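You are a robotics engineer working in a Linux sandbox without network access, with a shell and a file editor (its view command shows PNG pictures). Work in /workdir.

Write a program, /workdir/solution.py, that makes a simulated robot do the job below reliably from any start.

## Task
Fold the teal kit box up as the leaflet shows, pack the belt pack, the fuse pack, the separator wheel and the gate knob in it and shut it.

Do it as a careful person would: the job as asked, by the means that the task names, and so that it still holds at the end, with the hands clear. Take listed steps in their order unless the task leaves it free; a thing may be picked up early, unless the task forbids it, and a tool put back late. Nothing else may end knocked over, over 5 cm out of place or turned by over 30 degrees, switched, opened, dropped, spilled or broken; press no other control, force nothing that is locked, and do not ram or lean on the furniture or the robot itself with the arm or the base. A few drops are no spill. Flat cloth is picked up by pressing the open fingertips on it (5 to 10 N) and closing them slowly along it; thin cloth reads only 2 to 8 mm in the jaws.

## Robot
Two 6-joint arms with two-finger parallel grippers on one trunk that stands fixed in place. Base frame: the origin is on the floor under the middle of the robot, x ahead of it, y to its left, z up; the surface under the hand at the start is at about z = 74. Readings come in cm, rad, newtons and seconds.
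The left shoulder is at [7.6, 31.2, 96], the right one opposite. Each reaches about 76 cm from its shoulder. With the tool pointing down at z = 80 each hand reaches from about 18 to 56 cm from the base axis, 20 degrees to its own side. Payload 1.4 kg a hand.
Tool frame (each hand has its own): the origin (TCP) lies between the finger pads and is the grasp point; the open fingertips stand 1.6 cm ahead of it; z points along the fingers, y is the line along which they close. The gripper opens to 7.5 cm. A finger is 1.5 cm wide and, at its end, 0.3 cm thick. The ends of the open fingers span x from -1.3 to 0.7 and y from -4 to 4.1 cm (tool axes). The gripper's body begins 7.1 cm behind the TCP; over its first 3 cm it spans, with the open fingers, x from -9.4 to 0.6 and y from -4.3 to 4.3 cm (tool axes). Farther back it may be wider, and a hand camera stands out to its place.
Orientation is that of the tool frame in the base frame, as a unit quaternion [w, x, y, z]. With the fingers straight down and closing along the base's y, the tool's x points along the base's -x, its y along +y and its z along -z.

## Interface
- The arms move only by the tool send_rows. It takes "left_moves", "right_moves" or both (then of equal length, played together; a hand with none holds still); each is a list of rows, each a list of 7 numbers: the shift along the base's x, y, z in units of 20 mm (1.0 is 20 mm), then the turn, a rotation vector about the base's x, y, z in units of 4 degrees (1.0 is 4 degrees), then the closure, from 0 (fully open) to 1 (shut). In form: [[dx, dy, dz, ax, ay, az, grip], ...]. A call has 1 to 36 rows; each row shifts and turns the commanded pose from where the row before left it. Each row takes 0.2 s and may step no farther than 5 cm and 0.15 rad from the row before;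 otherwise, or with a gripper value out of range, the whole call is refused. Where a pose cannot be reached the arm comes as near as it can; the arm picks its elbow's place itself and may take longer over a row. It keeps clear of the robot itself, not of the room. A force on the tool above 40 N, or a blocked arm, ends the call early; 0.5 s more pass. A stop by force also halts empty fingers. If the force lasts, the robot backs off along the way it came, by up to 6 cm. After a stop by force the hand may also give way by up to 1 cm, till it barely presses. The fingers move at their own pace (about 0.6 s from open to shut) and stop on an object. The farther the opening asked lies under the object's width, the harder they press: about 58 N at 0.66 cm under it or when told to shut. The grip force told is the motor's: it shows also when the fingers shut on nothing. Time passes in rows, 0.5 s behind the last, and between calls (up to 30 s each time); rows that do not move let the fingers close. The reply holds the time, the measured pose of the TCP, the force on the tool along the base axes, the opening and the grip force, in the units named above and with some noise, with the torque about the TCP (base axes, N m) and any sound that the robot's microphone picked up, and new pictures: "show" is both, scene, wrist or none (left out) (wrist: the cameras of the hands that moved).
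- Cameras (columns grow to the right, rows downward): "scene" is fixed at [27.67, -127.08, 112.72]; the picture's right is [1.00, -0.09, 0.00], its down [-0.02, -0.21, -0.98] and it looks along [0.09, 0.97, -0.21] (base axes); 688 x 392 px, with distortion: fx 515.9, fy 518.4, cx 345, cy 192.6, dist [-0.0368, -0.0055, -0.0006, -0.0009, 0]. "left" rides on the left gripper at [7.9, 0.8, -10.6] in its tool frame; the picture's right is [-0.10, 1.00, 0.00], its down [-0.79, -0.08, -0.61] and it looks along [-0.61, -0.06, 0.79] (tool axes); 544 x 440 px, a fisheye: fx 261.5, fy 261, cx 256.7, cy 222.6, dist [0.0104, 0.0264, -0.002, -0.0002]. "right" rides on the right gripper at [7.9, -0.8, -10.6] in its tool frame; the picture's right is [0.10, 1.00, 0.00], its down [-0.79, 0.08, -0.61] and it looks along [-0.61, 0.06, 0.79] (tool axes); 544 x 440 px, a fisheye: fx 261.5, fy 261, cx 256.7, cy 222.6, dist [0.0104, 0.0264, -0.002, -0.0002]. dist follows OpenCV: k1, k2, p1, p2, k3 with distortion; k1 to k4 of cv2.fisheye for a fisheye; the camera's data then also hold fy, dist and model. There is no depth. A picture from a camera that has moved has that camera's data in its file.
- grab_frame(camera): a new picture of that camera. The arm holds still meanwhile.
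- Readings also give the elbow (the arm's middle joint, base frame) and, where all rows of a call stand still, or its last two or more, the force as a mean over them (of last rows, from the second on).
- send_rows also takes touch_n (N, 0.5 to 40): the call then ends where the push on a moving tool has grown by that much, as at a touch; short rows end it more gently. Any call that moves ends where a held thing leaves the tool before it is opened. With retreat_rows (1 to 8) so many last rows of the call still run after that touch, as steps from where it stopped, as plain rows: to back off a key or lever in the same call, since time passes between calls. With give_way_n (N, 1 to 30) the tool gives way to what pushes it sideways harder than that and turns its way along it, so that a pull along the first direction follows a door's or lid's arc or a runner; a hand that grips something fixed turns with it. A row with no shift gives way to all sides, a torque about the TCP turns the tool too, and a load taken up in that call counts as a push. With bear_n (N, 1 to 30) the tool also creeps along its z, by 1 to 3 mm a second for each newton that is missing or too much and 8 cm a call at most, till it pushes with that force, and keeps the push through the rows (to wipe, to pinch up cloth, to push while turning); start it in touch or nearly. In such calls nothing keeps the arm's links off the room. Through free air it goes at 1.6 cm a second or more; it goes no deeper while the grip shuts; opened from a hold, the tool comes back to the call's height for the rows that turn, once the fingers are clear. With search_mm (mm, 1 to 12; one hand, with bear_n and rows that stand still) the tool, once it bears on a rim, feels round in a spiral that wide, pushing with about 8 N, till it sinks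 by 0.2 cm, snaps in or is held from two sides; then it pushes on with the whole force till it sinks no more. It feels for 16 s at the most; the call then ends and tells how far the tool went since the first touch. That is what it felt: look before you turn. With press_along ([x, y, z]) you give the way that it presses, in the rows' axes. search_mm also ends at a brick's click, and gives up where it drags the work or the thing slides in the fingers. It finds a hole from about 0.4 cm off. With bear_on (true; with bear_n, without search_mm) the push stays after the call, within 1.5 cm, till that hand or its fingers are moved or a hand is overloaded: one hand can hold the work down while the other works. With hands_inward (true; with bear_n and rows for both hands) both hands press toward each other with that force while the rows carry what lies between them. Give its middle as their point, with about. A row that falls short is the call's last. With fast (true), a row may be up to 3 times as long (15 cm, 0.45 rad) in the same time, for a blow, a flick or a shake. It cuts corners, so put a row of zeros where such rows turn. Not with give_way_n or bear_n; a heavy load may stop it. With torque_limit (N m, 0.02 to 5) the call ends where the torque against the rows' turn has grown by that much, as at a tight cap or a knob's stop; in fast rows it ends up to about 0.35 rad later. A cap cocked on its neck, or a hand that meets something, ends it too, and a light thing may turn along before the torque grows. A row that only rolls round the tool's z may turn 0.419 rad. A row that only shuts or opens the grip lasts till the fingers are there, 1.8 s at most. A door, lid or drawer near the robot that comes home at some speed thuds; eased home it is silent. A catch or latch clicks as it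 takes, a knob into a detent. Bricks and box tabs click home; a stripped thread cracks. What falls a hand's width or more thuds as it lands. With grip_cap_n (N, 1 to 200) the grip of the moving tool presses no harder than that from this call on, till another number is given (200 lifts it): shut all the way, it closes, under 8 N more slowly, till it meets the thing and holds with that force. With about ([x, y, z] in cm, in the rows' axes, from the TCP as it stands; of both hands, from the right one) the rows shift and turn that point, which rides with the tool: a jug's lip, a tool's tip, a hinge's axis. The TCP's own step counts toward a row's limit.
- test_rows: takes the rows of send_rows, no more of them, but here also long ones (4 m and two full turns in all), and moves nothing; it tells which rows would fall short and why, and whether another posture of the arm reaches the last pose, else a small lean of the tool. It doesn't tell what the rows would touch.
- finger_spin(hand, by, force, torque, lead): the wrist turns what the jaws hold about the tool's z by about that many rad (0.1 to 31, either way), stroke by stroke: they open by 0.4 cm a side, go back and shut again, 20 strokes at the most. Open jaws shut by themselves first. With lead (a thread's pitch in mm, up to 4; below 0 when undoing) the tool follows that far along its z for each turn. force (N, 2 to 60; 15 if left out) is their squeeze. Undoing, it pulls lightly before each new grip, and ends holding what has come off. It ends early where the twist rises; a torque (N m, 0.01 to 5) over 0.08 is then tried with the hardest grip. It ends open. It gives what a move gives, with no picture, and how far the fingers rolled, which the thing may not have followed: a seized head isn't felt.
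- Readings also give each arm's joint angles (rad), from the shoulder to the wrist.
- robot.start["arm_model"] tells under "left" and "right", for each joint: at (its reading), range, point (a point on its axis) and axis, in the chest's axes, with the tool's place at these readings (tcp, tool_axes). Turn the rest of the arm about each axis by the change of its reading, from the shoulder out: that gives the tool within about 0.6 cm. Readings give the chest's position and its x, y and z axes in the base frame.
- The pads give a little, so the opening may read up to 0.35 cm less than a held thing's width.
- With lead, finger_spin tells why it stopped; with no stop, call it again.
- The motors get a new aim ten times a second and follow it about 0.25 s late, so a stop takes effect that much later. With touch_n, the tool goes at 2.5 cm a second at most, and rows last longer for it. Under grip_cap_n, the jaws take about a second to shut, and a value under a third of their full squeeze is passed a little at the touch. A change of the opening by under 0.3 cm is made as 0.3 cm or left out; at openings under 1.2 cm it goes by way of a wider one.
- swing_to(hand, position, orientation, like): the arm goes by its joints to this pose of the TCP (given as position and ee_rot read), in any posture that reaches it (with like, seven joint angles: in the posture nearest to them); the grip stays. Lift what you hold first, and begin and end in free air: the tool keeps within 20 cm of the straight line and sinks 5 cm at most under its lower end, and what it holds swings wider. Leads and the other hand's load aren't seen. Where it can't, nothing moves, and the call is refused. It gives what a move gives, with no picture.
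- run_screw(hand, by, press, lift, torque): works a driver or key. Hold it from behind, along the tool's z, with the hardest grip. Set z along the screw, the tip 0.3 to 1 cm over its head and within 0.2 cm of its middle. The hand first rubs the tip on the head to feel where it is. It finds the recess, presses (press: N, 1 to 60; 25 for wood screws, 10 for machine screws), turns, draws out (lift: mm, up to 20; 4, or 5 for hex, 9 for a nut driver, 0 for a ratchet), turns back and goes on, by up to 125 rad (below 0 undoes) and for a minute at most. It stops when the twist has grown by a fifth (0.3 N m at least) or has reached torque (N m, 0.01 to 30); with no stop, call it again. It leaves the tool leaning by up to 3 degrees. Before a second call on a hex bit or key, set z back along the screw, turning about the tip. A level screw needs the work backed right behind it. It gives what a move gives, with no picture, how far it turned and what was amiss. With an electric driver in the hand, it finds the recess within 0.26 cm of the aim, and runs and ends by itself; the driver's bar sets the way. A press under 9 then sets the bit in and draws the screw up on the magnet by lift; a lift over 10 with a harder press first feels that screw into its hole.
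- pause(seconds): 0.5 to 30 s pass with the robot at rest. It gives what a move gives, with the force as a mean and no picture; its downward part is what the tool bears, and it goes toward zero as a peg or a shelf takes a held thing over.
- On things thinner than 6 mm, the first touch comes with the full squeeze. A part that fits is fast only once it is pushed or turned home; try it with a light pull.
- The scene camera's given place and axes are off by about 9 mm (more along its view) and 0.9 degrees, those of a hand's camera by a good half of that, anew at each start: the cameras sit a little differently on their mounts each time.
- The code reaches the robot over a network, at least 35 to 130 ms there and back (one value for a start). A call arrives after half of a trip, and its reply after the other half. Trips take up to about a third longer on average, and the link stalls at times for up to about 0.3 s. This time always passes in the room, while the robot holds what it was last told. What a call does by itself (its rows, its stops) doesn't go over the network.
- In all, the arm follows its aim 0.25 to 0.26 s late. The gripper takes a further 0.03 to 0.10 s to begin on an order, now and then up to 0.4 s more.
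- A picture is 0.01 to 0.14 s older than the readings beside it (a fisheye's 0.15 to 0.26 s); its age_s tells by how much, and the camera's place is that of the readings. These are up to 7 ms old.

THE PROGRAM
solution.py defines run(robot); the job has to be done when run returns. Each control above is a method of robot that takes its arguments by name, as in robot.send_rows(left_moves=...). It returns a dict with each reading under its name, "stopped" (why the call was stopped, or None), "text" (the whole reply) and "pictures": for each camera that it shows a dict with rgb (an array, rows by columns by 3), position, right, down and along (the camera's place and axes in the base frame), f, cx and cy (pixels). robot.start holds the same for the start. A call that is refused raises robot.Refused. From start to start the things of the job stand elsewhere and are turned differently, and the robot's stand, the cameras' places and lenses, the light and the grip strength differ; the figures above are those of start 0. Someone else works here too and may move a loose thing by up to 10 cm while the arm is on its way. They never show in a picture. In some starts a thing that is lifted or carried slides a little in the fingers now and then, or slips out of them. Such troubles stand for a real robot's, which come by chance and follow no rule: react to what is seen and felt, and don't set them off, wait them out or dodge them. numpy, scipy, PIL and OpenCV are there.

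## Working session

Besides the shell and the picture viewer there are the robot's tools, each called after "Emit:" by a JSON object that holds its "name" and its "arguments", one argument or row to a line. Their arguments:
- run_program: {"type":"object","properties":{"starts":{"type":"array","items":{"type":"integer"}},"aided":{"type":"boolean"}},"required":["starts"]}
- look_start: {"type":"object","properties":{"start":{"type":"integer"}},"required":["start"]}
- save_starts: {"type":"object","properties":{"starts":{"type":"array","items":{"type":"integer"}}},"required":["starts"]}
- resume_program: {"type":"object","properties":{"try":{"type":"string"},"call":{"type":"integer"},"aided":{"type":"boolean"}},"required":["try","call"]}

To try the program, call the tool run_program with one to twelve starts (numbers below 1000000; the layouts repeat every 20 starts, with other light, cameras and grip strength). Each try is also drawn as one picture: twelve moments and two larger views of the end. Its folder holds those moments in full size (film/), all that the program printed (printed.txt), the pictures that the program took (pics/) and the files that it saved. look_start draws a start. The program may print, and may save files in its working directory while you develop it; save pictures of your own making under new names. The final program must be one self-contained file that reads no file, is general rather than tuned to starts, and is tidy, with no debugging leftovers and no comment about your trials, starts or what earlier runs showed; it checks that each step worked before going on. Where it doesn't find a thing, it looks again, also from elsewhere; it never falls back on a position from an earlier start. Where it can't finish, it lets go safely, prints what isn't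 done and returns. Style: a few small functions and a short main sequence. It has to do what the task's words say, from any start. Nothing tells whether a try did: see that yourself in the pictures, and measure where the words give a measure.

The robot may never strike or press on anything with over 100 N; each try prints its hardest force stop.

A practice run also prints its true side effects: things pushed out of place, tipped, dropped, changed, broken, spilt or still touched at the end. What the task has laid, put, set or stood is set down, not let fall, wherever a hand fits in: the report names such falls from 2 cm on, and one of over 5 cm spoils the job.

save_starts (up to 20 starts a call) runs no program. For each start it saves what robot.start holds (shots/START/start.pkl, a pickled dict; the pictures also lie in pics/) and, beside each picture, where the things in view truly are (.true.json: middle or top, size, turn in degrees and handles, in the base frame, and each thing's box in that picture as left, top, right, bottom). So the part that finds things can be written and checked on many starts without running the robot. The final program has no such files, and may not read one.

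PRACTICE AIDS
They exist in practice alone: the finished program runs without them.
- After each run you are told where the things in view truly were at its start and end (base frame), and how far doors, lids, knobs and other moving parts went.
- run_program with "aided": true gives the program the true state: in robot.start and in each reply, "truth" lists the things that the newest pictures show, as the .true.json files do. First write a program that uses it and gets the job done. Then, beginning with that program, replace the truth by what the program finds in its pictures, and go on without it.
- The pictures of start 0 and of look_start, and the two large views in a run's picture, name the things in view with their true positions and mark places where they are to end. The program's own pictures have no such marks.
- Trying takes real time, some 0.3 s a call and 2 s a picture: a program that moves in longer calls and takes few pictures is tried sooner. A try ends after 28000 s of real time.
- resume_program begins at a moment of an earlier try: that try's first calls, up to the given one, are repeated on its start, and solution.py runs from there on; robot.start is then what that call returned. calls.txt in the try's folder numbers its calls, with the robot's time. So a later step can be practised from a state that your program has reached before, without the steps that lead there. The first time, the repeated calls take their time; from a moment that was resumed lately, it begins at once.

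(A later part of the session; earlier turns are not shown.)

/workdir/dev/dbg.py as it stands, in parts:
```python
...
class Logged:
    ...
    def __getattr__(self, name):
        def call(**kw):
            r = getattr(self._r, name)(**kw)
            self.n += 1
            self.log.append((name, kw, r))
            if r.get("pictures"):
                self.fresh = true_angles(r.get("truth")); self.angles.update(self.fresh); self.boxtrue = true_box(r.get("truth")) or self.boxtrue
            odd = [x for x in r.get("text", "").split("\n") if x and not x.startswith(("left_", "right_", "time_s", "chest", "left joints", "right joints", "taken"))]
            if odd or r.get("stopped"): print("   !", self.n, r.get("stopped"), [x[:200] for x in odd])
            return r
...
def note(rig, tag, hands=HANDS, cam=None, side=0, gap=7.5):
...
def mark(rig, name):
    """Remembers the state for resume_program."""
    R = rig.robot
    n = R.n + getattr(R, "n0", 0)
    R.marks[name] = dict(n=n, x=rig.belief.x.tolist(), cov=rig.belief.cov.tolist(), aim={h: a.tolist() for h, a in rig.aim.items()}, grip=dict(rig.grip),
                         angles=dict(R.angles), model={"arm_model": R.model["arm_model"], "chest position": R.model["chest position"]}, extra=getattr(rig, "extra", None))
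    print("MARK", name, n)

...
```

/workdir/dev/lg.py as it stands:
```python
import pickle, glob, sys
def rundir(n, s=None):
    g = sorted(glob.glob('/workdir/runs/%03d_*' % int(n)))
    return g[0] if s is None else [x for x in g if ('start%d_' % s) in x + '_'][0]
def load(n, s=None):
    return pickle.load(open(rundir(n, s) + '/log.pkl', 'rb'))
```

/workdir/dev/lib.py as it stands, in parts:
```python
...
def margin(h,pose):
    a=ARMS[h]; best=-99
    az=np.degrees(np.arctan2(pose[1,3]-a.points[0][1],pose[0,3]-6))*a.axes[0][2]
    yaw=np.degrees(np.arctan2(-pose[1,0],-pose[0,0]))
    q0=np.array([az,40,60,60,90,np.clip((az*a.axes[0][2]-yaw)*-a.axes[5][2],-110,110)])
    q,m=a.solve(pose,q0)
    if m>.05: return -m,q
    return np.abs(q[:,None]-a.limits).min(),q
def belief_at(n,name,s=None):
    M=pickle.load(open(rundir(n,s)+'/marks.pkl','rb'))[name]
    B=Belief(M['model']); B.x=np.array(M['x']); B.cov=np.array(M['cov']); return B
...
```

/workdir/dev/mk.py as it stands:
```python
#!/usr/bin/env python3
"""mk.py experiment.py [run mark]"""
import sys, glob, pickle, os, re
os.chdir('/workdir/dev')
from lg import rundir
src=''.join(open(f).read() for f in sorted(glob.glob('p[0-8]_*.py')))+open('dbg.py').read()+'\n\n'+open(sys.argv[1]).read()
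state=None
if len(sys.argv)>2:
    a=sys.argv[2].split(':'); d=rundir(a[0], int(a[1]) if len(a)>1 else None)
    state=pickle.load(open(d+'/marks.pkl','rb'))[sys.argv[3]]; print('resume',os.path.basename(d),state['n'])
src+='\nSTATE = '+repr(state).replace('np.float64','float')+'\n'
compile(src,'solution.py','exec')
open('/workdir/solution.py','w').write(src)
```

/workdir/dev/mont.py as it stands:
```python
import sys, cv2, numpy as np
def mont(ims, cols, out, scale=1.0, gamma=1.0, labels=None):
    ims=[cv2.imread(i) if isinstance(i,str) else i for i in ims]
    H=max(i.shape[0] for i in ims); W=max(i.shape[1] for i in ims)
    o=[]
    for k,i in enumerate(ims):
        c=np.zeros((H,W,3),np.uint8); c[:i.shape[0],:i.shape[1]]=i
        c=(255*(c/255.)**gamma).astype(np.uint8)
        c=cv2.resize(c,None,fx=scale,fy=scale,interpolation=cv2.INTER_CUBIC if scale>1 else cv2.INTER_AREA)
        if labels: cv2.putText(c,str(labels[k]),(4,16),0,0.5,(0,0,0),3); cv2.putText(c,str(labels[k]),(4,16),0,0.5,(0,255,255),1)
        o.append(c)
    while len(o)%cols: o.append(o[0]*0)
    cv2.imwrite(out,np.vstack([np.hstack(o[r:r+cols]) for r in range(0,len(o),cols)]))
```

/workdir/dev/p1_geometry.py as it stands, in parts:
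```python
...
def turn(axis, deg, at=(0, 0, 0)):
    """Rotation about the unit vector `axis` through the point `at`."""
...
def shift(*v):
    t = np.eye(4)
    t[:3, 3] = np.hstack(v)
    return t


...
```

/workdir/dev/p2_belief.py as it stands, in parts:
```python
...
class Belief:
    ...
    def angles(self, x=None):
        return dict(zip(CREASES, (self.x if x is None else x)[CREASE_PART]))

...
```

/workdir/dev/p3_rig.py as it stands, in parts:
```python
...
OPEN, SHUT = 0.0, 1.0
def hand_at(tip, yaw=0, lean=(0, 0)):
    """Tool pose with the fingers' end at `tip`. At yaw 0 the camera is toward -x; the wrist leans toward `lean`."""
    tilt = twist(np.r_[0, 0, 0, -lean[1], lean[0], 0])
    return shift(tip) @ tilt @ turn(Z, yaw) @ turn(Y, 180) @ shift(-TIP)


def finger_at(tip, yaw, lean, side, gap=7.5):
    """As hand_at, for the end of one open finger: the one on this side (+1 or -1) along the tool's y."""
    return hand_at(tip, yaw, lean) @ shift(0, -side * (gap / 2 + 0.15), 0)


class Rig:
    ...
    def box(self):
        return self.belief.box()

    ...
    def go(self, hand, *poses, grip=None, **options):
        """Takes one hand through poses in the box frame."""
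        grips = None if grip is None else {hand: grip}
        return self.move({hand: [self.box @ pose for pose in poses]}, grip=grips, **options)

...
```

Emit:
{"name": "resume_program", "arguments": {
  "try": "005_start2",
  "call": 35,
  "aided": true
}}

```text
start 2: the program ran to its end; ended at 67 s after 39 calls; force stops 1, the hardest at 40 N; side effects: kit box is still touched; picture: runs/009_start2/film.png
truly, at the start (base frame, cm): teal kit box middle [35.8, -1.5, 74.1], turned -3.0 degrees; belt pack middle [41.7, 39.2, 74.9], turned 58.0 degrees; teal kit box inside top [35.8, -1.3, 74.3], turned -3.0 degrees; fuse pack middle [33.6, 51.9, 74.8], turned 39.0 degrees; separator wheel middle [38.2, -34.1, 74.9], turned 90.0 degrees; gate knob middle [55.0, -11.4, 75.0], turned -49.0 degrees; teal kit box lid middle [37.1, 19.8, 74.1], turned to 0.0 degrees (shut 90.0, open 0.0); teal kit box lid flap middle [37.7, 29.7, 74.1], turned to 0.0 degrees (shut 90.0, open 0.0); teal kit box right lid wing middle [48.4, 19.4, 74.1], turned to 0.0 degrees (shut 90.0, open 0.0); teal kit box left lid wing middle [25.8, 20.8, 74.1], turned to 0.0 degrees (shut 90.0, open 0.0); teal kit box back wall middle [36.5, 9.4, 74.1], turned to -0.0 degrees (shut 90.0, open 0.0); teal kit box left front ear middle [22.8, -11.5, 74.1], turned to -0.0 degrees (shut 90.0, open 0.0); teal kit box left side middle [23.4, -0.8, 74.1], turned to 0.0 degrees (shut 90.0, open 0.0); teal kit box right back ear middle [48.8, 8.5, 74.1], turned to 0.0 degrees (shut 90.0, open 0.0); teal kit box left back ear middle [24.1, 10.0, 74.1], turned to 0.0 degrees (shut 90.0, open 0.0); teal kit box front wall middle [35.2, -12.4, 74.1], turned to -0.0 degrees (shut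 90.0, open 0.0)
truly, at the end (base frame, cm): teal kit box middle [35.3, 0.5, 74.1], turned 23.0 degrees; belt pack middle [41.7, 39.2, 74.9], turned 58.0 degrees; teal kit box inside top [35.2, 0.7, 74.3], turned 23.0 degrees; fuse pack middle [33.6, 51.9, 74.8], turned 39.0 degrees; separator wheel middle [38.2, -34.1, 74.9], turned 90.0 degrees; gate knob middle [55.0, -11.4, 75.0], turned -49.0 degrees; teal kit box right front ear middle [50.9, -4.5, 74.2], turned to 0.6 degrees (shut 90.0, open 0.0); teal kit box back wall middle [31.0, 10.6, 74.1], turned to 0.0 degrees (shut 90.0, open 0.0); teal kit box right side middle [46.7, 5.4, 74.2], turned to 0.3 degrees (shut 90.0, open 0.0); teal kit box front wall middle [39.6, -9.5, 74.2], turned to 0.2 degrees (shut 90.0, open 0.0); teal kit box wall top middle [40.8, -12.3, 74.2], turned to -0.1 degrees (shut 90.0, open 0.0); teal kit box left side middle [23.9, -4.3, 74.2], turned to 0.4 degrees (shut 90.0, open 0.0); teal kit box inner wall middle [42.0, -15.1, 74.2], turned to 0.2 degrees (shut 90.0, open 0.0); teal kit box right back ear middle [42.4, 15.3, 74.2], turned to 0.4 degrees (shut 90.0, open 0.0); teal kit box left back ear middle [19.6, 5.6, 74.2], turned to 0.3 degrees (shut 90.0, open 0.0); teal kit box lid middle [26.9, 20.2, 74.1], turned to -0.0 degrees (shut 90.0, open 0.0)
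truly, parts that move: teal kit box lid turns from 90 (shut) to 0 (open) degrees: 0 at the start, -0.1 to 0 on the way, -0 at the end; teal kit box lid flap turns from 90 (shut) to 0 (open) degrees: 0 at the start, 0 to 0 on the way, 0 at the end; teal kit box right lid wing turns from 90 (shut) to 0 (open) degrees: 0 at the start, 0 to 0 on the way, 0 at the end; teal kit box left lid wing turns from 90 (shut) to 0 (open) degrees: 0 at the start, 0 to 0 on the way, 0 at the end; teal kit box back wall turns from 90 (shut) to 0 (open) degrees: -0 at the start, -0 to 0.1 on the way, 0 at the end; teal kit box left front ear turns from 90 (shut) to 0 (open) degrees: -0 at the start, -0 to -0 on the way, -0 at the end; teal kit box left side turns from 90 (shut) to 0 (open) degrees: 0 at the start, 0 to 0.4 on the way, 0.4 at the end; teal kit box right back ear turns from 90 (shut) to 0 (open) degrees: 0 at the start, 0 to 0.4 on the way, 0.4 at the end
 37 above      r [ 12.72 -15.9    1.88] off [-0.29 -0.38 -0.1 ] F [0. 0. 1.] |  ([35.8, -1.6, 74.1], -3.0, 0)
 39 z 0.3      r [ 12.81 -15.65   0.36] off [-0.18 -0.13  0.07] F [-4.  1.  2.]
 40 z -0.2     r [ 12.84 -15.64  -0.09] off [-0.14 -0.12  0.12] F [-5.  1.  3.]
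 41 z -0.6     r [ 12.75 -15.46  -0.15] off [-0.21  0.07  0.46] F [-4. -1.  6.]
MARK ready 41
 42 v -13.5    r [ 12.86 -14.15  -0.16] off [-0.11 -0.65  0.35] F [ 3. -8.  7.] |  ([35.8, -1.7, 74.1], -3.0, 0)
 45 v -12.0    r [ 13.08 -12.99  -0.21] off [ 0.1 -1.   0.3] F [  4. -15.  11.] |  ([35.9, -1.5, 74.1], -1.0, 0)
   ! 13 stopped in row 3 (left hand): the force on the tool passed its limit at 40 N (the readings are from after the stop); the commanded pose is now the measured one ['stops so far: 1, the hardest at 40 N', 'stopped in row 3 (left hand): the force on the tool passed its limit at 40 N (the readings are from after the stop); the commanded pose is now the measured one']
 48 v -10.0    r [ 13.39 -12.49  -0.07] off [0. 0. 0.] F [-6.  0.  2.] |  ([36.1, -1.5, 74.1], 4.0, 0)
   ! 16 None ['stops so far: 1, the hardest at 40 N']
 51 v -7.5     r [13.31 -8.32 -0.24] off [ 0.34 -0.82  0.26] F [  2. -12.  11.] |  ([35.7, -0.2, 74.1], 16.0, 0)
   ! 19 None ['stops so far: 1, the hardest at 40 N']
 54 v -5.0     r [13.73 -5.78 -0.23] off [ 0.75 -0.8   0.26] F [-0. -9.  9.] | fafrea=1 ([35.1, 0.7, 74.1], 22.0, 0)
MARK under 56
   ! 22 None ['stops so far: 1, the hardest at 40 N']
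 57 a 15       r [13.68 -5.23  0.54] off [ 0.04 -0.23 -0.28] F [-5. -0.  1.] | fafrea=1 ([35.2, 0.6, 74.1], 23.0, 0)
   ! 25 None ['stops so far: 1, the hardest at 40 N']
 60 a 30       r [13.35 -5.22  1.3 ] off [-0.   -0.23 -0.49] F [ 5. -0. -3.] | fafrea=1 ([35.3, 0.6, 74.1], 23.0, 0)
   ! 28 None ['stops so far: 1, the hardest at 40 N']
 63 a 50       r [12.48 -5.28  2.39] off [-0.09 -0.29 -0.46] F [ 6.  1. -3.] | fafrea=1 ([35.3, 0.6, 74.1], 23.0, 0)
   ! 31 None ['stops so far: 1, the hardest at 40 N']
 66 a 70       r [10.96 -5.31  3.13] off [-0.46 -0.3  -0.4 ] F [ 6.  0. -3.] | fafrea=1 ([35.3, 0.6, 74.1], 23.0, 0)
   ! 34 None ['stops so far: 1, the hardest at 40 N']
 69 a 90       r [ 9.47 -5.3   3.34] off [-0.61 -0.29 -0.43] F [ 6.  0. -3.] | fafrea=1 ([35.3, 0.6, 74.1], 23.0, 0)
MARK up 71
   ! 37 None ['stops so far: 1, the hardest at 40 N']
 72 off        r [14.08 -5.12  3.89] off [ 0.08 -0.12 -0.11] F [-7. -0.  2.] | fafrea=1 ([35.3, 0.5, 74.1], 23.0, 0)
```

```bash
cd /workdir/dev; ls ../runs/009_start2/pics | grep png | tr '\n' ' '; python3 -c "
from mont import mont
import glob
P='/workdir/runs/009_start2/pics/'
f=sorted(glob.glob(P+'*_right.png'))
print(f)
mont(f[1:7],3,'/workdir/pics/a.png',1.0,0.8,[x[-13:] for x in f[1:7]])
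"
```

```text
047_right.png 052_right.png 053_scene.png 055_right.png 056_scene.png 058_right.png 059_scene.png 061_right.png 062_scene.png 064_right.png 065_scene.png 067_right.png 068_scene.png 070_right.png 071_scene.png 073_right.png 074_scene.png 076_right.png 077_scene.png 079_right.png 080_scene.png 082_right.png 083_scene.png ['/workdir/runs/009_start2/pics/047_right.png', '/workdir/runs/009_start2/pics/052_right.png', '/workdir/runs/009_start2/pics/055_right.png', '/workdir/runs/009_start2/pics/058_right.png', '/workdir/runs/009_start2/pics/061_right.png', '/workdir/runs/009_start2/pics/064_right.png', '/workdir/runs/009_start2/pics/067_right.png', '/workdir/runs/009_start2/pics/070_right.png', '/workdir/runs/009_start2/pics/073_right.png', '/workdir/runs/009_start2/pics/076_right.png', '/workdir/runs/009_start2/pics/079_right.png', '/workdir/runs/009_start2/pics/082_right.png']
```

View /workdir/pics/a.png

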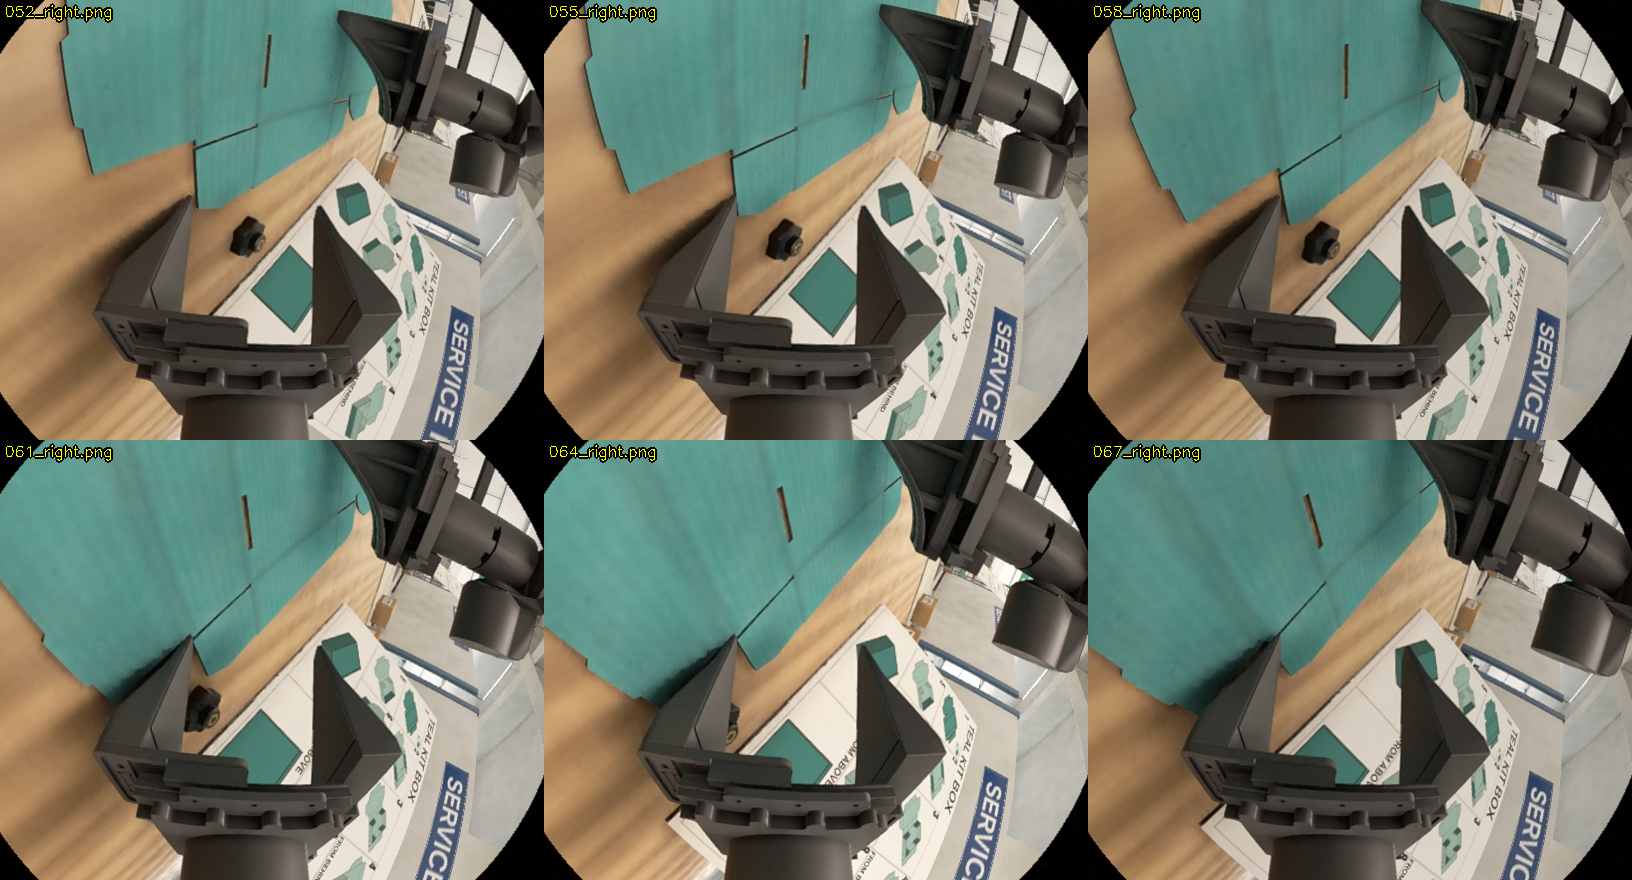

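```bash
cd /workdir/dev; sed -i 's/"left joints", "right joints", "taken"/"left joints", "right joints", "taken", "stops so far"/' dbg.py; cat > e5.py <<'E'
def main(rig):
    rig.go("right", hand_at((16.5, -5, 6), 90, (0, -10)))
    # B: pinch and roll on the far wall
    def Q(roll, z=0, gap=7.5):
        return turn(-Y, roll, (8.6, 0, 0)) @ hand_at((12.2, -4, z), 90, (3, -15))
    N = lambda t, cam="right": note(rig, t, ["right"], cam=cam, side=1)
    rig.go("right", Q(0, 2), grip=OPEN); N("B above")
    rig.go("right", Q(0, -1.0), speed=3); N("B down")
    rig.go("right", Q(0, -1.0), Q(0, -1.0), Q(0, -1.0), Q(0, -1.0), Q(0, -1.0), grip=SHUT, grip_cap_n=10); N("B shut"); print(rig.now["right_grip_width"], rig.now["right_finger_force"])
    for r in (8, 16, 30, 45):
        rig.go("right", shift(0, 0, -1.0) @ Q(r), speed=3); N("B %d" % r); print(rig.now["right_grip_width"], rig.now["right_finger_force"])
    rig.go("right", Q(45, 1), grip=OPEN, grip_cap_n=200)
    rig.go("right", shift(0, 0, 9) @ Q(20, 1)); N("B off")
    # A: front flap
    P = lambda u, v, z: finger_at((u, v, z), 0, (0, -35), -1)
    N = lambda t, cam="right": note(rig, t, ["right"], cam=cam, side=-1)
    rig.go("right", hand_at((6, -16, 10), 0, (0, -30)), P(0, -20.6, 2), grip=OPEN)
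    rig.go("right", P(0, -20.6, -.4), speed=3); N("A down")
    rig.go("right", P(0, -16.5, -.3), speed=3); N("A in")
    for v, z in ((-16.8, 1), (-16.8, 2.5), (-16, 5)):
        rig.go("right", P(0, v, z), speed=4); N("A z %.1f" % z, "right scene")
    mark(rig, "up")
E
./mk.py e5.py 5 down
```

```text
resume 005_start2 35
```

Emit:
{"name": "resume_program", "arguments": {
  "try": "005_start2",
  "call": 35,
  "aided": true
}}

```text
start 2: the program ran to its end; ended at 74 s after 32 calls; force stops 1, the hardest at 42 N; side effects: kit box is still touched; kit box inner is still touched; picture: runs/010_start2/film.png
truly, at the start (base frame, cm): teal kit box middle [35.8, -1.5, 74.1], turned -3.0 degrees; belt pack middle [41.7, 39.2, 74.9], turned 58.0 degrees; teal kit box inside top [35.8, -1.3, 74.3], turned -3.0 degrees; fuse pack middle [33.6, 51.9, 74.8], turned 39.0 degrees; separator wheel middle [38.2, -34.1, 74.9], turned 90.0 degrees; gate knob middle [55.0, -11.4, 75.0], turned -49.0 degrees; teal kit box lid middle [37.1, 19.8, 74.1], turned to 0.0 degrees (shut 90.0, open 0.0); teal kit box lid flap middle [37.7, 29.7, 74.1], turned to 0.0 degrees (shut 90.0, open 0.0); teal kit box right lid wing middle [48.4, 19.4, 74.1], turned to 0.0 degrees (shut 90.0, open 0.0); teal kit box left lid wing middle [25.8, 20.8, 74.1], turned to 0.0 degrees (shut 90.0, open 0.0); teal kit box back wall middle [36.5, 9.4, 74.1], turned to -0.0 degrees (shut 90.0, open 0.0); teal kit box left front ear middle [22.8, -11.5, 74.1], turned to -0.0 degrees (shut 90.0, open 0.0); teal kit box left side middle [23.4, -0.8, 74.1], turned to 0.0 degrees (shut 90.0, open 0.0); teal kit box right back ear middle [48.8, 8.5, 74.1], turned to 0.0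 degrees (shut 90.0, open 0.0); teal kit box left back ear middle [24.1, 10.0, 74.1], turned to 0.0 degrees (shut 90.0, open 0.0); teal kit box front wall middle [35.2, -12.4, 74.1], turned to -0.0 degrees (shut 90.0, open 0.0)
truly, at the end (base frame, cm): teal kit box middle [35.8, -1.3, 74.1], turned -3.0 degrees; belt pack middle [41.7, 39.2, 74.9], turned 58.0 degrees; teal kit box inside top [35.8, -1.1, 74.3], turned -3.0 degrees; fuse pack middle [33.6, 51.9, 74.8], turned 39.0 degrees; separator wheel middle [38.2, -34.1, 74.9], turned 90.0 degrees; gate knob middle [55.0, -11.4, 75.0], turned -49.0 degrees; teal kit box inner wall middle [34.9, -17.9, 76.4], turned to 12.4 degrees (shut 90.0, open 0.0); teal kit box wall top middle [35.0, -15.2, 74.9], turned to 13.0 degrees (shut 90.0, open 0.0); teal kit box back wall middle [36.4, 9.6, 74.1], turned to 0.0 degrees (shut 90.0, open 0.0); teal kit box front wall middle [35.2, -12.2, 74.5], turned to 6.3 degrees (shut 90.0, open 0.0); teal kit box right side middle [48.2, -2.0, 74.2], turned to 0.1 degrees (shut 90.0, open 0.0); teal kit box left side middle [23.4, -0.6, 74.2], turned to 0.1 degrees (shut 90.0, open 0.0); teal kit box right back ear middle [48.7, 8.8, 74.2], turned to 0.2 degrees (shut 90.0, open 0.0); teal kit box left back ear middle [24.0, 10.1, 74.2], turned to 0.1 degrees (shut 90.0, open 0.0); teal kit box left front ear middle [22.8, -11.4, 74.2], turned to -0.0 degrees (shut 90.0, open 0.0); teal kit box right front ear middle [47.6, -12.7, 74.2], turned to -0.0 degrees (shut 90.0, open 0.0)
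truly, parts that move: teal kit box lid turns from 90 (shut) to 0 (open) degrees: 0 at the start, -0.2 to 0 on the way, -0.2 at the end; teal kit box lid flap turns from 90 (shut) to 0 (open) degrees: 0 at the start, 0 to 0 on the way, 0 at the end; teal kit box right lid wing turns from 90 (shut) to 0 (open) degrees: 0 at the start, 0 to 0 on the way, 0 at the end; teal kit box left lid wing turns from 90 (shut) to 0 (open) degrees: 0 at the start, 0 to 0 on the way, 0 at the end; teal kit box back wall turns from 90 (shut) to 0 (open) degrees: -0 at the start, -0 to 0.2 on the way, 0 at the end; teal kit box left front ear turns from 90 (shut) to 0 (open) degrees: -0 at the start, -0 to -0 on the way, -0 at the end; teal kit box left side turns from 90 (shut) to 0 (open) degrees: 0 at the start, 0 to 0.1 on the way, 0.1 at the end; teal kit box right back ear turns from 90 (shut) to 0 (open) degrees: 0 at the start, 0 to 0.2 on the way, 0.2 at the end
 37 B above    r [ 8.03 -4.6   2.14] off [-0.3  -0.56 -0.05] F [ 7.  3. -1.] |  ([35.8, -1.6, 74.1], -3.0, 0)
 39 B down     r [ 8.33 -4.42  0.05] off [ 0.05 -0.33  0.86] F [-1. -1. 12.] |  ([35.8, -1.6, 74.1], -3.0, 0)
 41 B shut     r [ 8.47 -4.26  0.  ] off [ 0.2  -0.19  0.8 ] F [ 3.  1. 13.] |  ([35.8, -1.6, 74.1], -3.0, 0)
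5.17 8.0
 43 B 8        r [ 8.41 -4.28 -0.12] off [ 0.17 -0.21  0.71] F [ 4. -1. 14.] | fasi=8 ([35.8, -1.6, 74.1], -3.0, 0)
5.17 8.1
 45 B 16       r [ 7.97 -4.36 -0.37] off [-0.28 -0.29  0.52] F [-4. -2. 10.] |  ([35.8, -1.7, 74.1], -3.0, 0)
3.82 0.7
 47 B 30       r [ 7.28 -4.48 -1.07] off [-1.   -0.4  -0.11] F [-3.  0.  9.] |  ([35.8, -1.7, 74.1], -3.0, 0)
1.36 2.4
 49 B 45       r [ 7.6  -4.3  -1.66] off [-0.67 -0.25 -0.61] F [ 2.  1. -1.] |  ([35.8, -1.7, 74.1], -3.0, 0)
0.0 8.7
   ! 17 None ['right hand out of reach, approached as far as the arm can: row 2 (row 2: the arm would meet the other arm; short by 0.9 cm and 0.035 rad)']
 52 B off      r [ 8.11 -4.05  3.4 ] off [0. 0. 0.] F [ 0. -0. -3.] |  ([35.8, -1.8, 74.1], -3.0, 0)
 55 A down     r [ -0.75 -20.55  -0.09] off [-0.74  0.06  0.34] F [-2. -3. 12.] |  ([35.8, -1.8, 74.1], -3.0, 0)
   ! 22 stopped in row 7 (right hand): the force on the tool passed its limit at 42 N (the readings are from after the stop); the commanded pose is now the measured one ['stopped in row 7 (right hand): the force on the tool passed its limit at 42 N (the readings are from after the stop); the commanded pose is now the measured one']
 57 A in       r [ -0.86 -20.45  -0.14] off [0. 0. 0.] F [ 0. -4. 15.] |  ([35.8, -1.8, 74.1], -3.0, 0)
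 59 A z 1.0    r [ -0.88 -19.31   0.02] off [-1.   -2.5  -0.93] F [ -4. -11.   4.] |  ([35.8, -1.4, 74.1], -3.0, 0)
 62 A z 2.5    r [ -0.81 -19.21   1.09] off [-0.97 -2.41 -1.36] F [-0. -9. -3.] | fr=3 in=2 ri=3 ([35.8, -1.3, 74.1], -3.0, 0)
 65 A z 5.0    r [ -0.84 -18.38   3.64] off [-0.99 -2.39 -1.32] F [ -1. -10.  -1.] | fr=6 in=12 ri=13 ([35.8, -1.3, 74.1], -3.0, 0)
MARK up 67
```

```bash
cd /workdir/dev; python3 -c "
from mont import mont
import glob
P='/workdir/runs/010_start2/pics/'
f=sorted(glob.glob(P+'*_right.png'))
print(len(f))
g=f[1:6]+f[-1:]
mont(g,3,'/workdir/pics/a.png',1.0,0.8,[x[-13:] for x in g])
"; sed -n 34,70p ../runs/010_start2/calls.txt | cut -c1-200
```

```text
13
34 38.4 s send_rows
35 39.3 s send_rows
36 40.8 s send_rows
37 42.1 s send_rows
38 42.2 s grab_frame
39 44.0 s send_rows
40 44.1 s grab_frame
41 50.6 s send_rows
42 50.7 s grab_frame
43 52.0 s send_rows
44 52.2 s grab_frame
45 54.1 s send_rows
46 54.2 s grab_frame
47 55.9 s send_rows
48 56.1 s grab_frame
49 57.5 s send_rows
50 57.7 s grab_frame
51 59.2 s send_rows
52 60.2 s send_rows
53 60.4 s grab_frame
54 65.1 s send_rows
55 66.6 s send_rows
56 66.7 s grab_frame
57 68.8 s send_rows
58 69.0 s grab_frame
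59 70.7 s send_rows
60 70.8 s grab_frame
61 71.0 s grab_frame
62 72.1 s send_rows
63 72.2 s grab_frame
64 72.4 s grab_frame
65 73.8 s send_rows
66 74.0 s grab_frame
67 74.2 s grab_frame
```

View /workdir/pics/a.png

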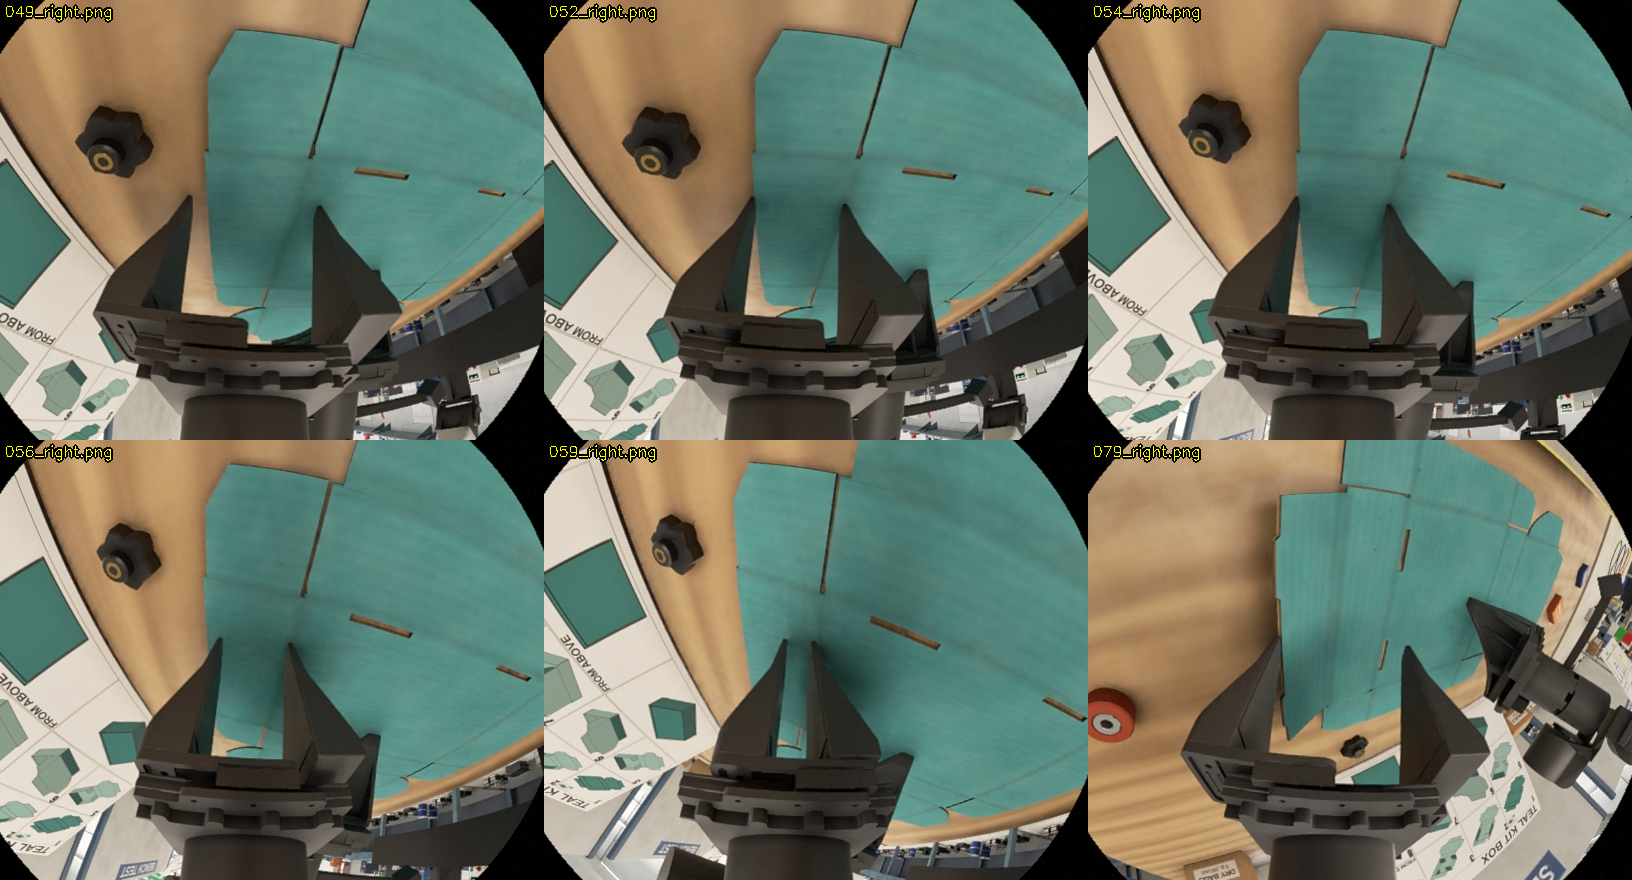

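```bash
cd /workdir/dev; cat > e6.py <<'E'
def main(rig):
    P = lambda u, v, z: finger_at((u, v, z), 0, (0, -35), -1)
    N = lambda t, cam="right": note(rig, t, ["right"], cam=cam, side=-1)
    rig.go("right", P(0, -18.5, 3.7), speed=3); N("relax")
    rig.go("right", P(0, -16, 5), P(0, -14.5, 6), speed=3); N("more")
    rig.go("right", P(0, -18, 5), P(0, -21, 4), speed=3); N("off")
    rig.go("right", P(0, -21, 1), speed=3); N("off")
    for a in (15, 25, 40, 60, 75, 90, 110):
        r = np.radians(a)
        at = lambda b, d=0: P(0, -8.17 - 4.5 * np.cos(np.radians(b)) - (.3 + d) * np.sin(np.radians(b)), max(.5, 4.5 * np.sin(np.radians(b)) - (.3 + d) * np.cos(np.radians(b))))
        rig.go("right", at(max(0, a - 30)), at(a - 10), at(a), speed=6); N("push %d" % a)
        rig.go("right", at(max(a - 25, 0), 1), at(max(a - 50, 0), 1), speed=6); N("  free")
    rig.robot.pause(seconds=10); N("10 s")
    rig.robot.pause(seconds=30); N("40 s")
    mark(rig, "up")
E
./mk.py e6.py 10 up
```

```text
resume 010_start2 67
```

Emit:
{"name": "resume_program", "arguments": {
  "try": "010_start2",
  "call": 67,
  "aided": true
}}

```text
start 2: the program ran to its end; ended at 151 s after 40 calls; force stops 1, the hardest at 42 N; side effects: kit box is still touched; picture: runs/011_start2/film.png
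truly, at the start (base frame, cm): teal kit box middle [35.8, -1.5, 74.1], turned -3.0 degrees; belt pack middle [41.7, 39.2, 74.9], turned 58.0 degrees; teal kit box inside top [35.8, -1.3, 74.3], turned -3.0 degrees; fuse pack middle [33.6, 51.9, 74.8], turned 39.0 degrees; separator wheel middle [38.2, -34.1, 74.9], turned 90.0 degrees; gate knob middle [55.0, -11.4, 75.0], turned -49.0 degrees; teal kit box lid middle [37.1, 19.8, 74.1], turned to 0.0 degrees (shut 90.0, open 0.0); teal kit box lid flap middle [37.7, 29.7, 74.1], turned to 0.0 degrees (shut 90.0, open 0.0); teal kit box right lid wing middle [48.4, 19.4, 74.1], turned to 0.0 degrees (shut 90.0, open 0.0); teal kit box left lid wing middle [25.8, 20.8, 74.1], turned to 0.0 degrees (shut 90.0, open 0.0); teal kit box back wall middle [36.5, 9.4, 74.1], turned to -0.0 degrees (shut 90.0, open 0.0); teal kit box left front ear middle [22.8, -11.5, 74.1], turned to -0.0 degrees (shut 90.0, open 0.0); teal kit box left side middle [23.4, -0.8, 74.1], turned to 0.0 degrees (shut 90.0, open 0.0); teal kit box right back ear middle [48.8, 8.5, 74.1], turned to 0.0 degrees (shut 90.0, open 0.0); teal kit box left back ear middle [24.1, 10.0, 74.1], turned to 0.0 degrees (shut 90.0, open 0.0); teal kit box front wall middle [35.2, -12.4, 74.1], turned to -0.0 degrees (shut 90.0, open 0.0)
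truly, at the end (base frame, cm): teal kit box middle [35.7, -1.5, 74.1], turned -3.0 degrees; belt pack middle [41.7, 39.2, 74.9], turned 58.0 degrees; teal kit box inside top [35.7, -1.4, 74.3], turned -3.0 degrees; fuse pack middle [33.6, 51.9, 74.8], turned 39.0 degrees; separator wheel middle [38.2, -34.1, 74.9], turned 90.0 degrees; gate knob middle [55.0, -11.4, 75.0], turned -49.0 degrees; teal kit box front wall middle [35.1, -12.4, 74.2], turned to 0.1 degrees (shut 90.0, open 0.0); teal kit box back wall middle [36.3, 9.4, 74.1], turned to 0.0 degrees (shut 90.0, open 0.0); teal kit box wall top middle [35.0, -15.5, 74.2], turned to -0.2 degrees (shut 90.0, open 0.0); teal kit box inner wall middle [34.8, -18.6, 74.2], turned to -0.1 degrees (shut 90.0, open 0.0); teal kit box right side middle [48.1, -2.2, 74.2], turned to 0.1 degrees (shut 90.0, open 0.0); teal kit box left side middle [23.3, -0.9, 74.2], turned to 0.1 degrees (shut 90.0, open 0.0); teal kit box right back ear middle [48.7, 8.6, 74.2], turned to 0.2 degrees (shut 90.0, open 0.0); teal kit box left front ear middle [22.8, -11.6, 74.2], turned to -0.0 degrees (shut 90.0, open 0.0); teal kit box right front ear middle [47.5, -12.9, 74.2], turned to -0.0 degrees (shut 90.0, open 0.0); teal kit box left back ear middle [23.9, 9.9, 74.2], turned to 0.1 degrees (shut 90.0, open 0.0)
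truly, parts that move: teal kit box lid turns from 90 (shut) to 0 (open) degrees: 0 at the start, -0.2 to 0 on the way, -0.2 at the end; teal kit box lid flap turns from 90 (shut) to 0 (open) degrees: 0 at the start, 0 to 0 on the way, 0 at the end; teal kit box right lid wing turns from 90 (shut) to 0 (open) degrees: 0 at the start, 0 to 0 on the way, 0 at the end; teal kit box left lid wing turns from 90 (shut) to 0 (open) degrees: 0 at the start, 0 to 0 on the way, 0 at the end; teal kit box back wall turns from 90 (shut) to 0 (open) degrees: -0 at the start, -0 to 0.2 on the way, 0 at the end; teal kit box left front ear turns from 90 (shut) to 0 (open) degrees: -0 at the start, -0 to -0 on the way, -0 at the end; teal kit box left side turns from 90 (shut) to 0 (open) degrees: 0 at the start, 0 to 0.1 on the way, 0.1 at the end; teal kit box right back ear turns from 90 (shut) to 0 (open) degrees: 0 at the start, 0 to 0.2 on the way, 0.2 at the end
 68 relax      r [ -0.53 -18.35   3.49] off [-0.56  0.18 -0.2 ] F [-2.  0.  2.] |  ([35.8, -1.3, 74.1], -3.0, 0)
 70 more       r [ -0.41 -14.14   5.45] off [-0.45  0.35 -0.55] F [ 0. -0. -4.] |  ([35.8, -1.3, 74.1], -3.0, 0)
 72 off        r [ -0.25 -20.71   3.76] off [-0.27  0.3  -0.24] F [0. 1. 1.] |  ([35.8, -1.4, 74.1], -3.0, 0)
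 74 off        r [ -0.54 -20.74   0.88] off [-0.55  0.28 -0.11] F [-1.  1.  2.] |  ([35.8, -1.4, 74.1], -3.0, 0)
 76 push 15    r [ -0.59 -12.26   0.56] off [-0.62  0.35 -0.3 ] F [-0. -0. -3.] |  ([35.8, -1.4, 74.1], -3.0, 0)
 78   free     r [ -0.56 -12.3    0.38] off [-0.58  0.39 -0.11] F [-2. -2.  3.] |  ([35.8, -1.4, 74.1], -3.0, 0)
 80 push 25    r [ -0.32 -11.97   1.23] off [-0.35  0.4  -0.39] F [ 1. -1. -3.] |  ([35.8, -1.4, 74.1], -3.0, 0)
 82   free     r [ -0.62 -12.27   0.49] off [-0.63  0.43  0.  ] F [-0. -0.  2.] |  ([35.8, -1.4, 74.1], -3.0, 0)
 84 push 40    r [ -0.3  -11.4    2.31] off [-0.32  0.41 -0.34] F [ 0. -1. -3.] |  ([35.8, -1.4, 74.1], -3.0, 0)
 86   free     r [ -0.56 -12.27   0.42] off [-0.57  0.42 -0.07] F [-0. -0.  3.] |  ([35.8, -1.4, 74.1], -3.0, 0)
 88 push 60    r [ -0.28 -10.24   3.36] off [-0.3   0.43 -0.39] F [ 0. -1. -2.] |  ([35.7, -1.4, 74.1], -3.0, 0)
 90   free     r [ -0.6  -12.49   0.45] off [-0.61  0.36 -0.04] F [1. 0. 2.] |  ([35.7, -1.4, 74.1], -3.0, 0)
 92 push 75    r [-0.37 -9.36  3.82] off [-0.41  0.25 -0.44] F [ 1. -1. -4.] |  ([35.7, -1.4, 74.1], -3.0, 0)
 94   free     r [ -0.46 -12.66   0.48] off [-0.48  0.16 -0.24] F [0. 0. 3.] |  ([35.7, -1.4, 74.1], -3.0, 0)
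 96 push 90    r [-0.33 -8.07  4.17] off [-0.35  0.39 -0.33] F [-0.  0. -3.] |  ([35.7, -1.5, 74.1], -3.0, 0)
 98   free     r [ -0.45 -12.22   1.67] off [-0.47  0.25 -0.22] F [-1. -0.  3.] |  ([35.7, -1.5, 74.1], -3.0, 0)
100 push 110   r [-0.58 -6.77  4.21] off [-0.59  0.16 -0.1 ] F [-4. -2.  2.] |  ([35.7, -1.5, 74.1], -3.0, 0)
102   free     r [ -0.21 -11.29   2.99] off [-0.23  0.26 -0.26] F [-1. -1.  2.] |  ([35.7, -1.5, 74.1], -3.0, 0)
104 10 s       r [ -0.21 -11.29   2.99] off [-0.23  0.26 -0.26] F [-1. -1.  2.] |  ([35.7, -1.5, 74.1], -3.0, 0)
106 40 s       r [ -0.21 -11.29   2.99] off [-0.23  0.26 -0.26] F [-1. -1.  2.] |  ([35.7, -1.5, 74.1], -3.0, 0)
MARK up 107
```

```bash
cd /workdir/dev; cat > e6.py <<'E'
def main(rig):
    P = lambda u, v, z: finger_at((u, v, z), 0, (0, -35), -1)
    N = lambda t, cam="right": note(rig, t, ["right"], cam=cam, side=-1)
    for v, z in ((-14.5, 5.5), (-13, 5), (-12, 4), (-11.5, 3)):
        rig.go("right", P(0, v, z), speed=3); N("more")
    mark(rig, "under")
    rig.go("right", P(0, -15, 1), speed=3); N("off")
    rig.go("right", P(0, -17, .4), speed=3); N("off")
    for a in (60, 75, 90, 110):
        at = lambda b, d=0: P(0, -8.17 - 4.5 * np.cos(np.radians(b)) - (.3 + d) * np.sin(np.radians(b)), max(.5, 4.5 * np.sin(np.radians(b)) - (.3 + d) * np.cos(np.radians(b))))
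        rig.go("right", at(max(0, a - 60)), at(a - 30), at(a - 10), at(a), speed=6); N("push %d" % a)
        rig.go("right", at(max(a - 25, 0), 1), at(max(a - 60, 0), 2), speed=6); N("  free")
    rig.robot.pause(seconds=10); N("10 s")
    rig.robot.pause(seconds=30); N("40 s")
    mark(rig, "up")
E
./mk.py e6.py 10 up
```

```text
resume 010_start2 67
```

Emit:
{"name": "resume_program", "arguments": {
  "try": "010_start2",
  "call": 67,
  "aided": true
}}

```text
start 2: the program ran to its end; ended at 143 s after 32 calls; force stops 0; side effects: kit box is still touched; picture: runs/012_start2/film.png
truly, at the start (base frame, cm): teal kit box middle [35.8, -1.5, 74.1], turned -3.0 degrees; belt pack middle [41.7, 39.2, 74.9], turned 58.0 degrees; teal kit box inside top [35.8, -1.3, 74.3], turned -3.0 degrees; fuse pack middle [33.6, 51.9, 74.8], turned 39.0 degrees; separator wheel middle [38.2, -34.1, 74.9], turned 90.0 degrees; gate knob middle [55.0, -11.4, 75.0], turned -49.0 degrees; teal kit box lid middle [37.1, 19.8, 74.1], turned to 0.0 degrees (shut 90.0, open 0.0); teal kit box lid flap middle [37.7, 29.7, 74.1], turned to 0.0 degrees (shut 90.0, open 0.0); teal kit box right lid wing middle [48.4, 19.4, 74.1], turned to 0.0 degrees (shut 90.0, open 0.0); teal kit box left lid wing middle [25.8, 20.8, 74.1], turned to 0.0 degrees (shut 90.0, open 0.0); teal kit box back wall middle [36.5, 9.4, 74.1], turned to -0.0 degrees (shut 90.0, open 0.0); teal kit box left front ear middle [22.8, -11.5, 74.1], turned to -0.0 degrees (shut 90.0, open 0.0); teal kit box left side middle [23.4, -0.8, 74.1], turned to 0.0 degrees (shut 90.0, open 0.0); teal kit box right back ear middle [48.8, 8.5, 74.1], turned to 0.0 degrees (shut 90.0, open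 0.0); teal kit box left back ear middle [24.1, 10.0, 74.1], turned to 0.0 degrees (shut 90.0, open 0.0); teal kit box front wall middle [35.2, -12.4, 74.1], turned to -0.0 degrees (shut 90.0, open 0.0)
truly, at the end (base frame, cm): teal kit box middle [35.6, -1.4, 74.1], turned -3.0 degrees; belt pack middle [41.7, 39.2, 74.9], turned 58.0 degrees; teal kit box inside top [35.6, -1.2, 74.3], turned -3.0 degrees; fuse pack middle [33.6, 51.9, 74.8], turned 39.0 degrees; separator wheel middle [38.2, -34.1, 74.9], turned 90.0 degrees; gate knob middle [55.0, -11.4, 75.0], turned -49.0 degrees; teal kit box wall top middle [34.9, -13.5, 78.4], turned to 7.2 degrees (shut 90.0, open 0.0); teal kit box inner wall middle [35.0, -12.5, 81.1], turned to 63.5 degrees (shut 90.0, open 0.0); teal kit box front wall middle [35.0, -11.4, 76.2], turned to 46.3 degrees (shut 90.0, open 0.0); teal kit box back wall middle [36.3, 9.5, 74.1], turned to 0.0 degrees (shut 90.0, open 0.0); teal kit box right side middle [48.0, -2.1, 74.2], turned to 0.1 degrees (shut 90.0, open 0.0); teal kit box right front ear middle [47.4, -12.8, 74.2], turned to -0.0 degrees (shut 90.0, open 0.0); teal kit box left side middle [23.2, -0.6, 74.2], turned to 0.1 degrees (shut 90.0, open 0.0); teal kit box left front ear middle [22.6, -11.4, 74.2], turned to -0.0 degrees (shut 90.0, open 0.0); teal kit box right back ear middle [48.7, 8.6, 74.2], turned to 0.2 degrees (shut 90.0, open 0.0); teal kit box left back ear middle [23.9, 10.1, 74.2], turned to 0.1 degrees (shut 90.0, open 0.0)
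truly, parts that move: teal kit box lid turns from 90 (shut) to 0 (open) degrees: 0 at the start, 0 to 0 on the way, 0 at the end; teal kit box lid flap turns from 90 (shut) to 0 (open) degrees: 0 at the start, 0 to 0 on the way, 0 at the end; teal kit box right lid wing turns from 90 (shut) to 0 (open) degrees: 0 at the start, 0 to 0 on the way, 0 at the end; teal kit box left lid wing turns from 90 (shut) to 0 (open) degrees: 0 at the start, 0 to 0 on the way, 0 at the end; teal kit box back wall turns from 90 (shut) to 0 (open) degrees: -0 at the start, -0 to -0 on the way, 0 at the end; teal kit box left front ear turns from 90 (shut) to 0 (open) degrees: -0 at the start, -0 to -0 on the way, -0 at the end; teal kit box left side turns from 90 (shut) to 0 (open) degrees: 0 at the start, 0 to 0.1 on the way, 0.1 at the end; teal kit box right back ear turns from 90 (shut) to 0 (open) degrees: 0 at the start, 0 to 0.2 on the way, 0.2 at the end
 68 more       r [ -0.91 -16.93   4.54] off [-1.02 -2.41 -0.91] F [  1. -14.  10.] | in=34 ri=21 ([35.8, -1.3, 74.1], -3.0, 0)
 70 more       r [ -0.95 -12.57   5.18] off [-0.95  0.48  0.2 ] F [-2. -1.  7.] | in=96 ri=14 ([35.8, -1.3, 74.1], -3.0, 0)
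 72 more       r [ -0.89 -11.77   4.05] off [-0.9   0.26  0.07] F [-1. -2.  5.] | in=107 ri=16 ([35.8, -1.3, 74.1], -3.0, 0)
 74 more       r [ -0.85 -11.17   3.04] off [-0.86  0.36  0.05] F [-1. -2.  5.] | in=123 ri=15 ([35.8, -1.3, 74.1], -3.0, 0)
MARK under 75
 76 off        r [ -0.53 -14.63   0.91] off [-0.54  0.38 -0.09] F [ 1. -1.  2.] | in=64 ri=8 ([35.8, -1.3, 74.1], -3.0, 0)
 78 off        r [ -0.12 -16.61   0.11] off [-0.14  0.4  -0.3 ] F [0. 1. 2.] | in=64 ri=8 ([35.8, -1.3, 74.1], -3.0, 0)
 80 push 60    r [ -0.85 -13.28   2.22] off [-1.01 -2.61 -1.49] F [  0. -12.  -2.] | fr=20 in=64 ri=7 ([35.7, -1.1, 74.1], -3.0, 0)
 82   free     r [ -0.91 -13.63  -0.  ] off [-0.98 -0.93 -0.47] F [-1. -5.  6.] | fr=5 in=64 ri=7 ([35.7, -1.1, 74.1], -3.0, 0)
 84 push 75    r [ -0.74 -10.71   3.2 ] off [-0.84 -1.08 -1.04] F [-1. -6. -1.] | fr=50 in=64 ri=7 ([35.7, -1.1, 74.1], -3.0, 0)
 86   free     r [ -0.48 -12.98   0.27] off [-0.51  0.14 -0.22] F [0. 0. 2.] | fr=22 in=64 ri=7 ([35.7, -1.2, 74.1], -3.0, 0)
 88 push 90    r [-0.38 -9.22  3.62] off [-0.46 -0.76 -0.86] F [ 1. -4. -3.] | fr=69 in=64 ri=7 ([35.7, -1.2, 74.1], -3.0, 0)
 90   free     r [ -0.49 -13.02   0.27] off [-0.51  0.21 -0.23] F [-0.  0.  2.] | fr=32 in=64 ri=7 ([35.7, -1.3, 74.1], -3.0, 0)
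 92 push 110   r [-0.25 -7.59  3.71] off [-0.3  -0.68 -0.61] F [-2. -5.  2.] | fr=96 in=64 ri=7 ([35.7, -1.3, 74.1], -3.0, 0)
 94   free     r [ -0.38 -12.63   1.68] off [-0.41  0.2  -0.29] F [0. 1. 2.] | fr=46 in=64 ri=7 ([35.7, -1.3, 74.1], -3.0, 0)
 96 10 s       r [ -0.38 -12.63   1.68] off [-0.41  0.2  -0.29] F [0. 1. 2.] | fr=46 in=64 ri=7 ([35.7, -1.3, 74.1], -3.0, 0)
 98 40 s       r [ -0.38 -12.63   1.68] off [-0.41  0.2  -0.29] F [0. 1. 2.] | fr=46 in=64 ri=7 ([35.6, -1.4, 74.1], -3.0, 0)
MARK up 99
```

```bash
cd /workdir/dev; cat > t4.py <<'E'
from lib import *
B=belief_at(5,'down'); box=B.box()
for L in (45,55,65):
  for psi in (10,20,30,40):
    m,q=margin('right',box@shift(15.5,-5.5,0)@turn(Z,psi)@finger_at((0,0,0),0,(0,-L),-1)); print(L,psi,round(m),q)
E
python3 t4.py
cat > e7.py <<'E'
def main(rig):
    P = lambda u, z, v=-5.5: shift(u, v, z) @ turn(Z, 20) @ finger_at((0, 0, 0), 0, (0, -55), -1)
    N = lambda t, cam="right": note(rig, t, ["right"], cam=cam, side=-1)
    rig.go("right", hand_at((16.5, -5, 6), 90, (0, -10)))
    rig.go("right", hand_at((14, -8, 8), 0, (0, -30)), P(16.3, 2), grip=OPEN)
    rig.go("right", P(16.3, -.25), speed=3); N("down")
    mark(rig, "down")
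    rig.go("right", P(13, -.1), speed=3); N("in")
    for a in (5, 10, 15, 20, 30, 45):
        r = np.radians(a)
        rig.go("right", P(9.65 + 3.4 * np.cos(r), 5.5 * np.sin(r)), speed=4); N("a %d" % a); print("     ", rig.robot.angles["far side"])
    mark(rig, "up")
E
./mk.py e7.py 5 down
```

```text
45 10 39 [13.88 68.52 55.05 48.94 45.5  10.6 ]
45 20 15 [14.68 82.34 26.75 72.56 45.03 -2.35]
45 30 -2 [ 15.71  79.75  32.    75.76  45.97 -13.8 ]
45 40 -4 [ 16.97  79.58  32.    76.67  48.07 -24.75]
55 10 33 [11.02 70.31 56.22 46.79 35.28  8.15]
55 20 0 [11.9  90.9  13.75 80.65 35.26 -6.9 ]
55 30 -3 [ 13.08  81.8   32.09  76.55  37.06 -20.1 ]
55 40 -6 [ 14.5   81.4   32.    77.    40.23 -31.74]
65 10 23 [ 8.58 73.84 54.78 46.6  25.1   5.28]
65 20 -2 [  9.58  97.78   5.21  88.    25.84 -14.08]
65 30 -5 [ 10.85  82.37  35.81  75.63  28.82 -27.38]
65 40 -9 [ 12.44  83.33  32.    77.35  33.31 -40.55]
resume 005_start2 35
```

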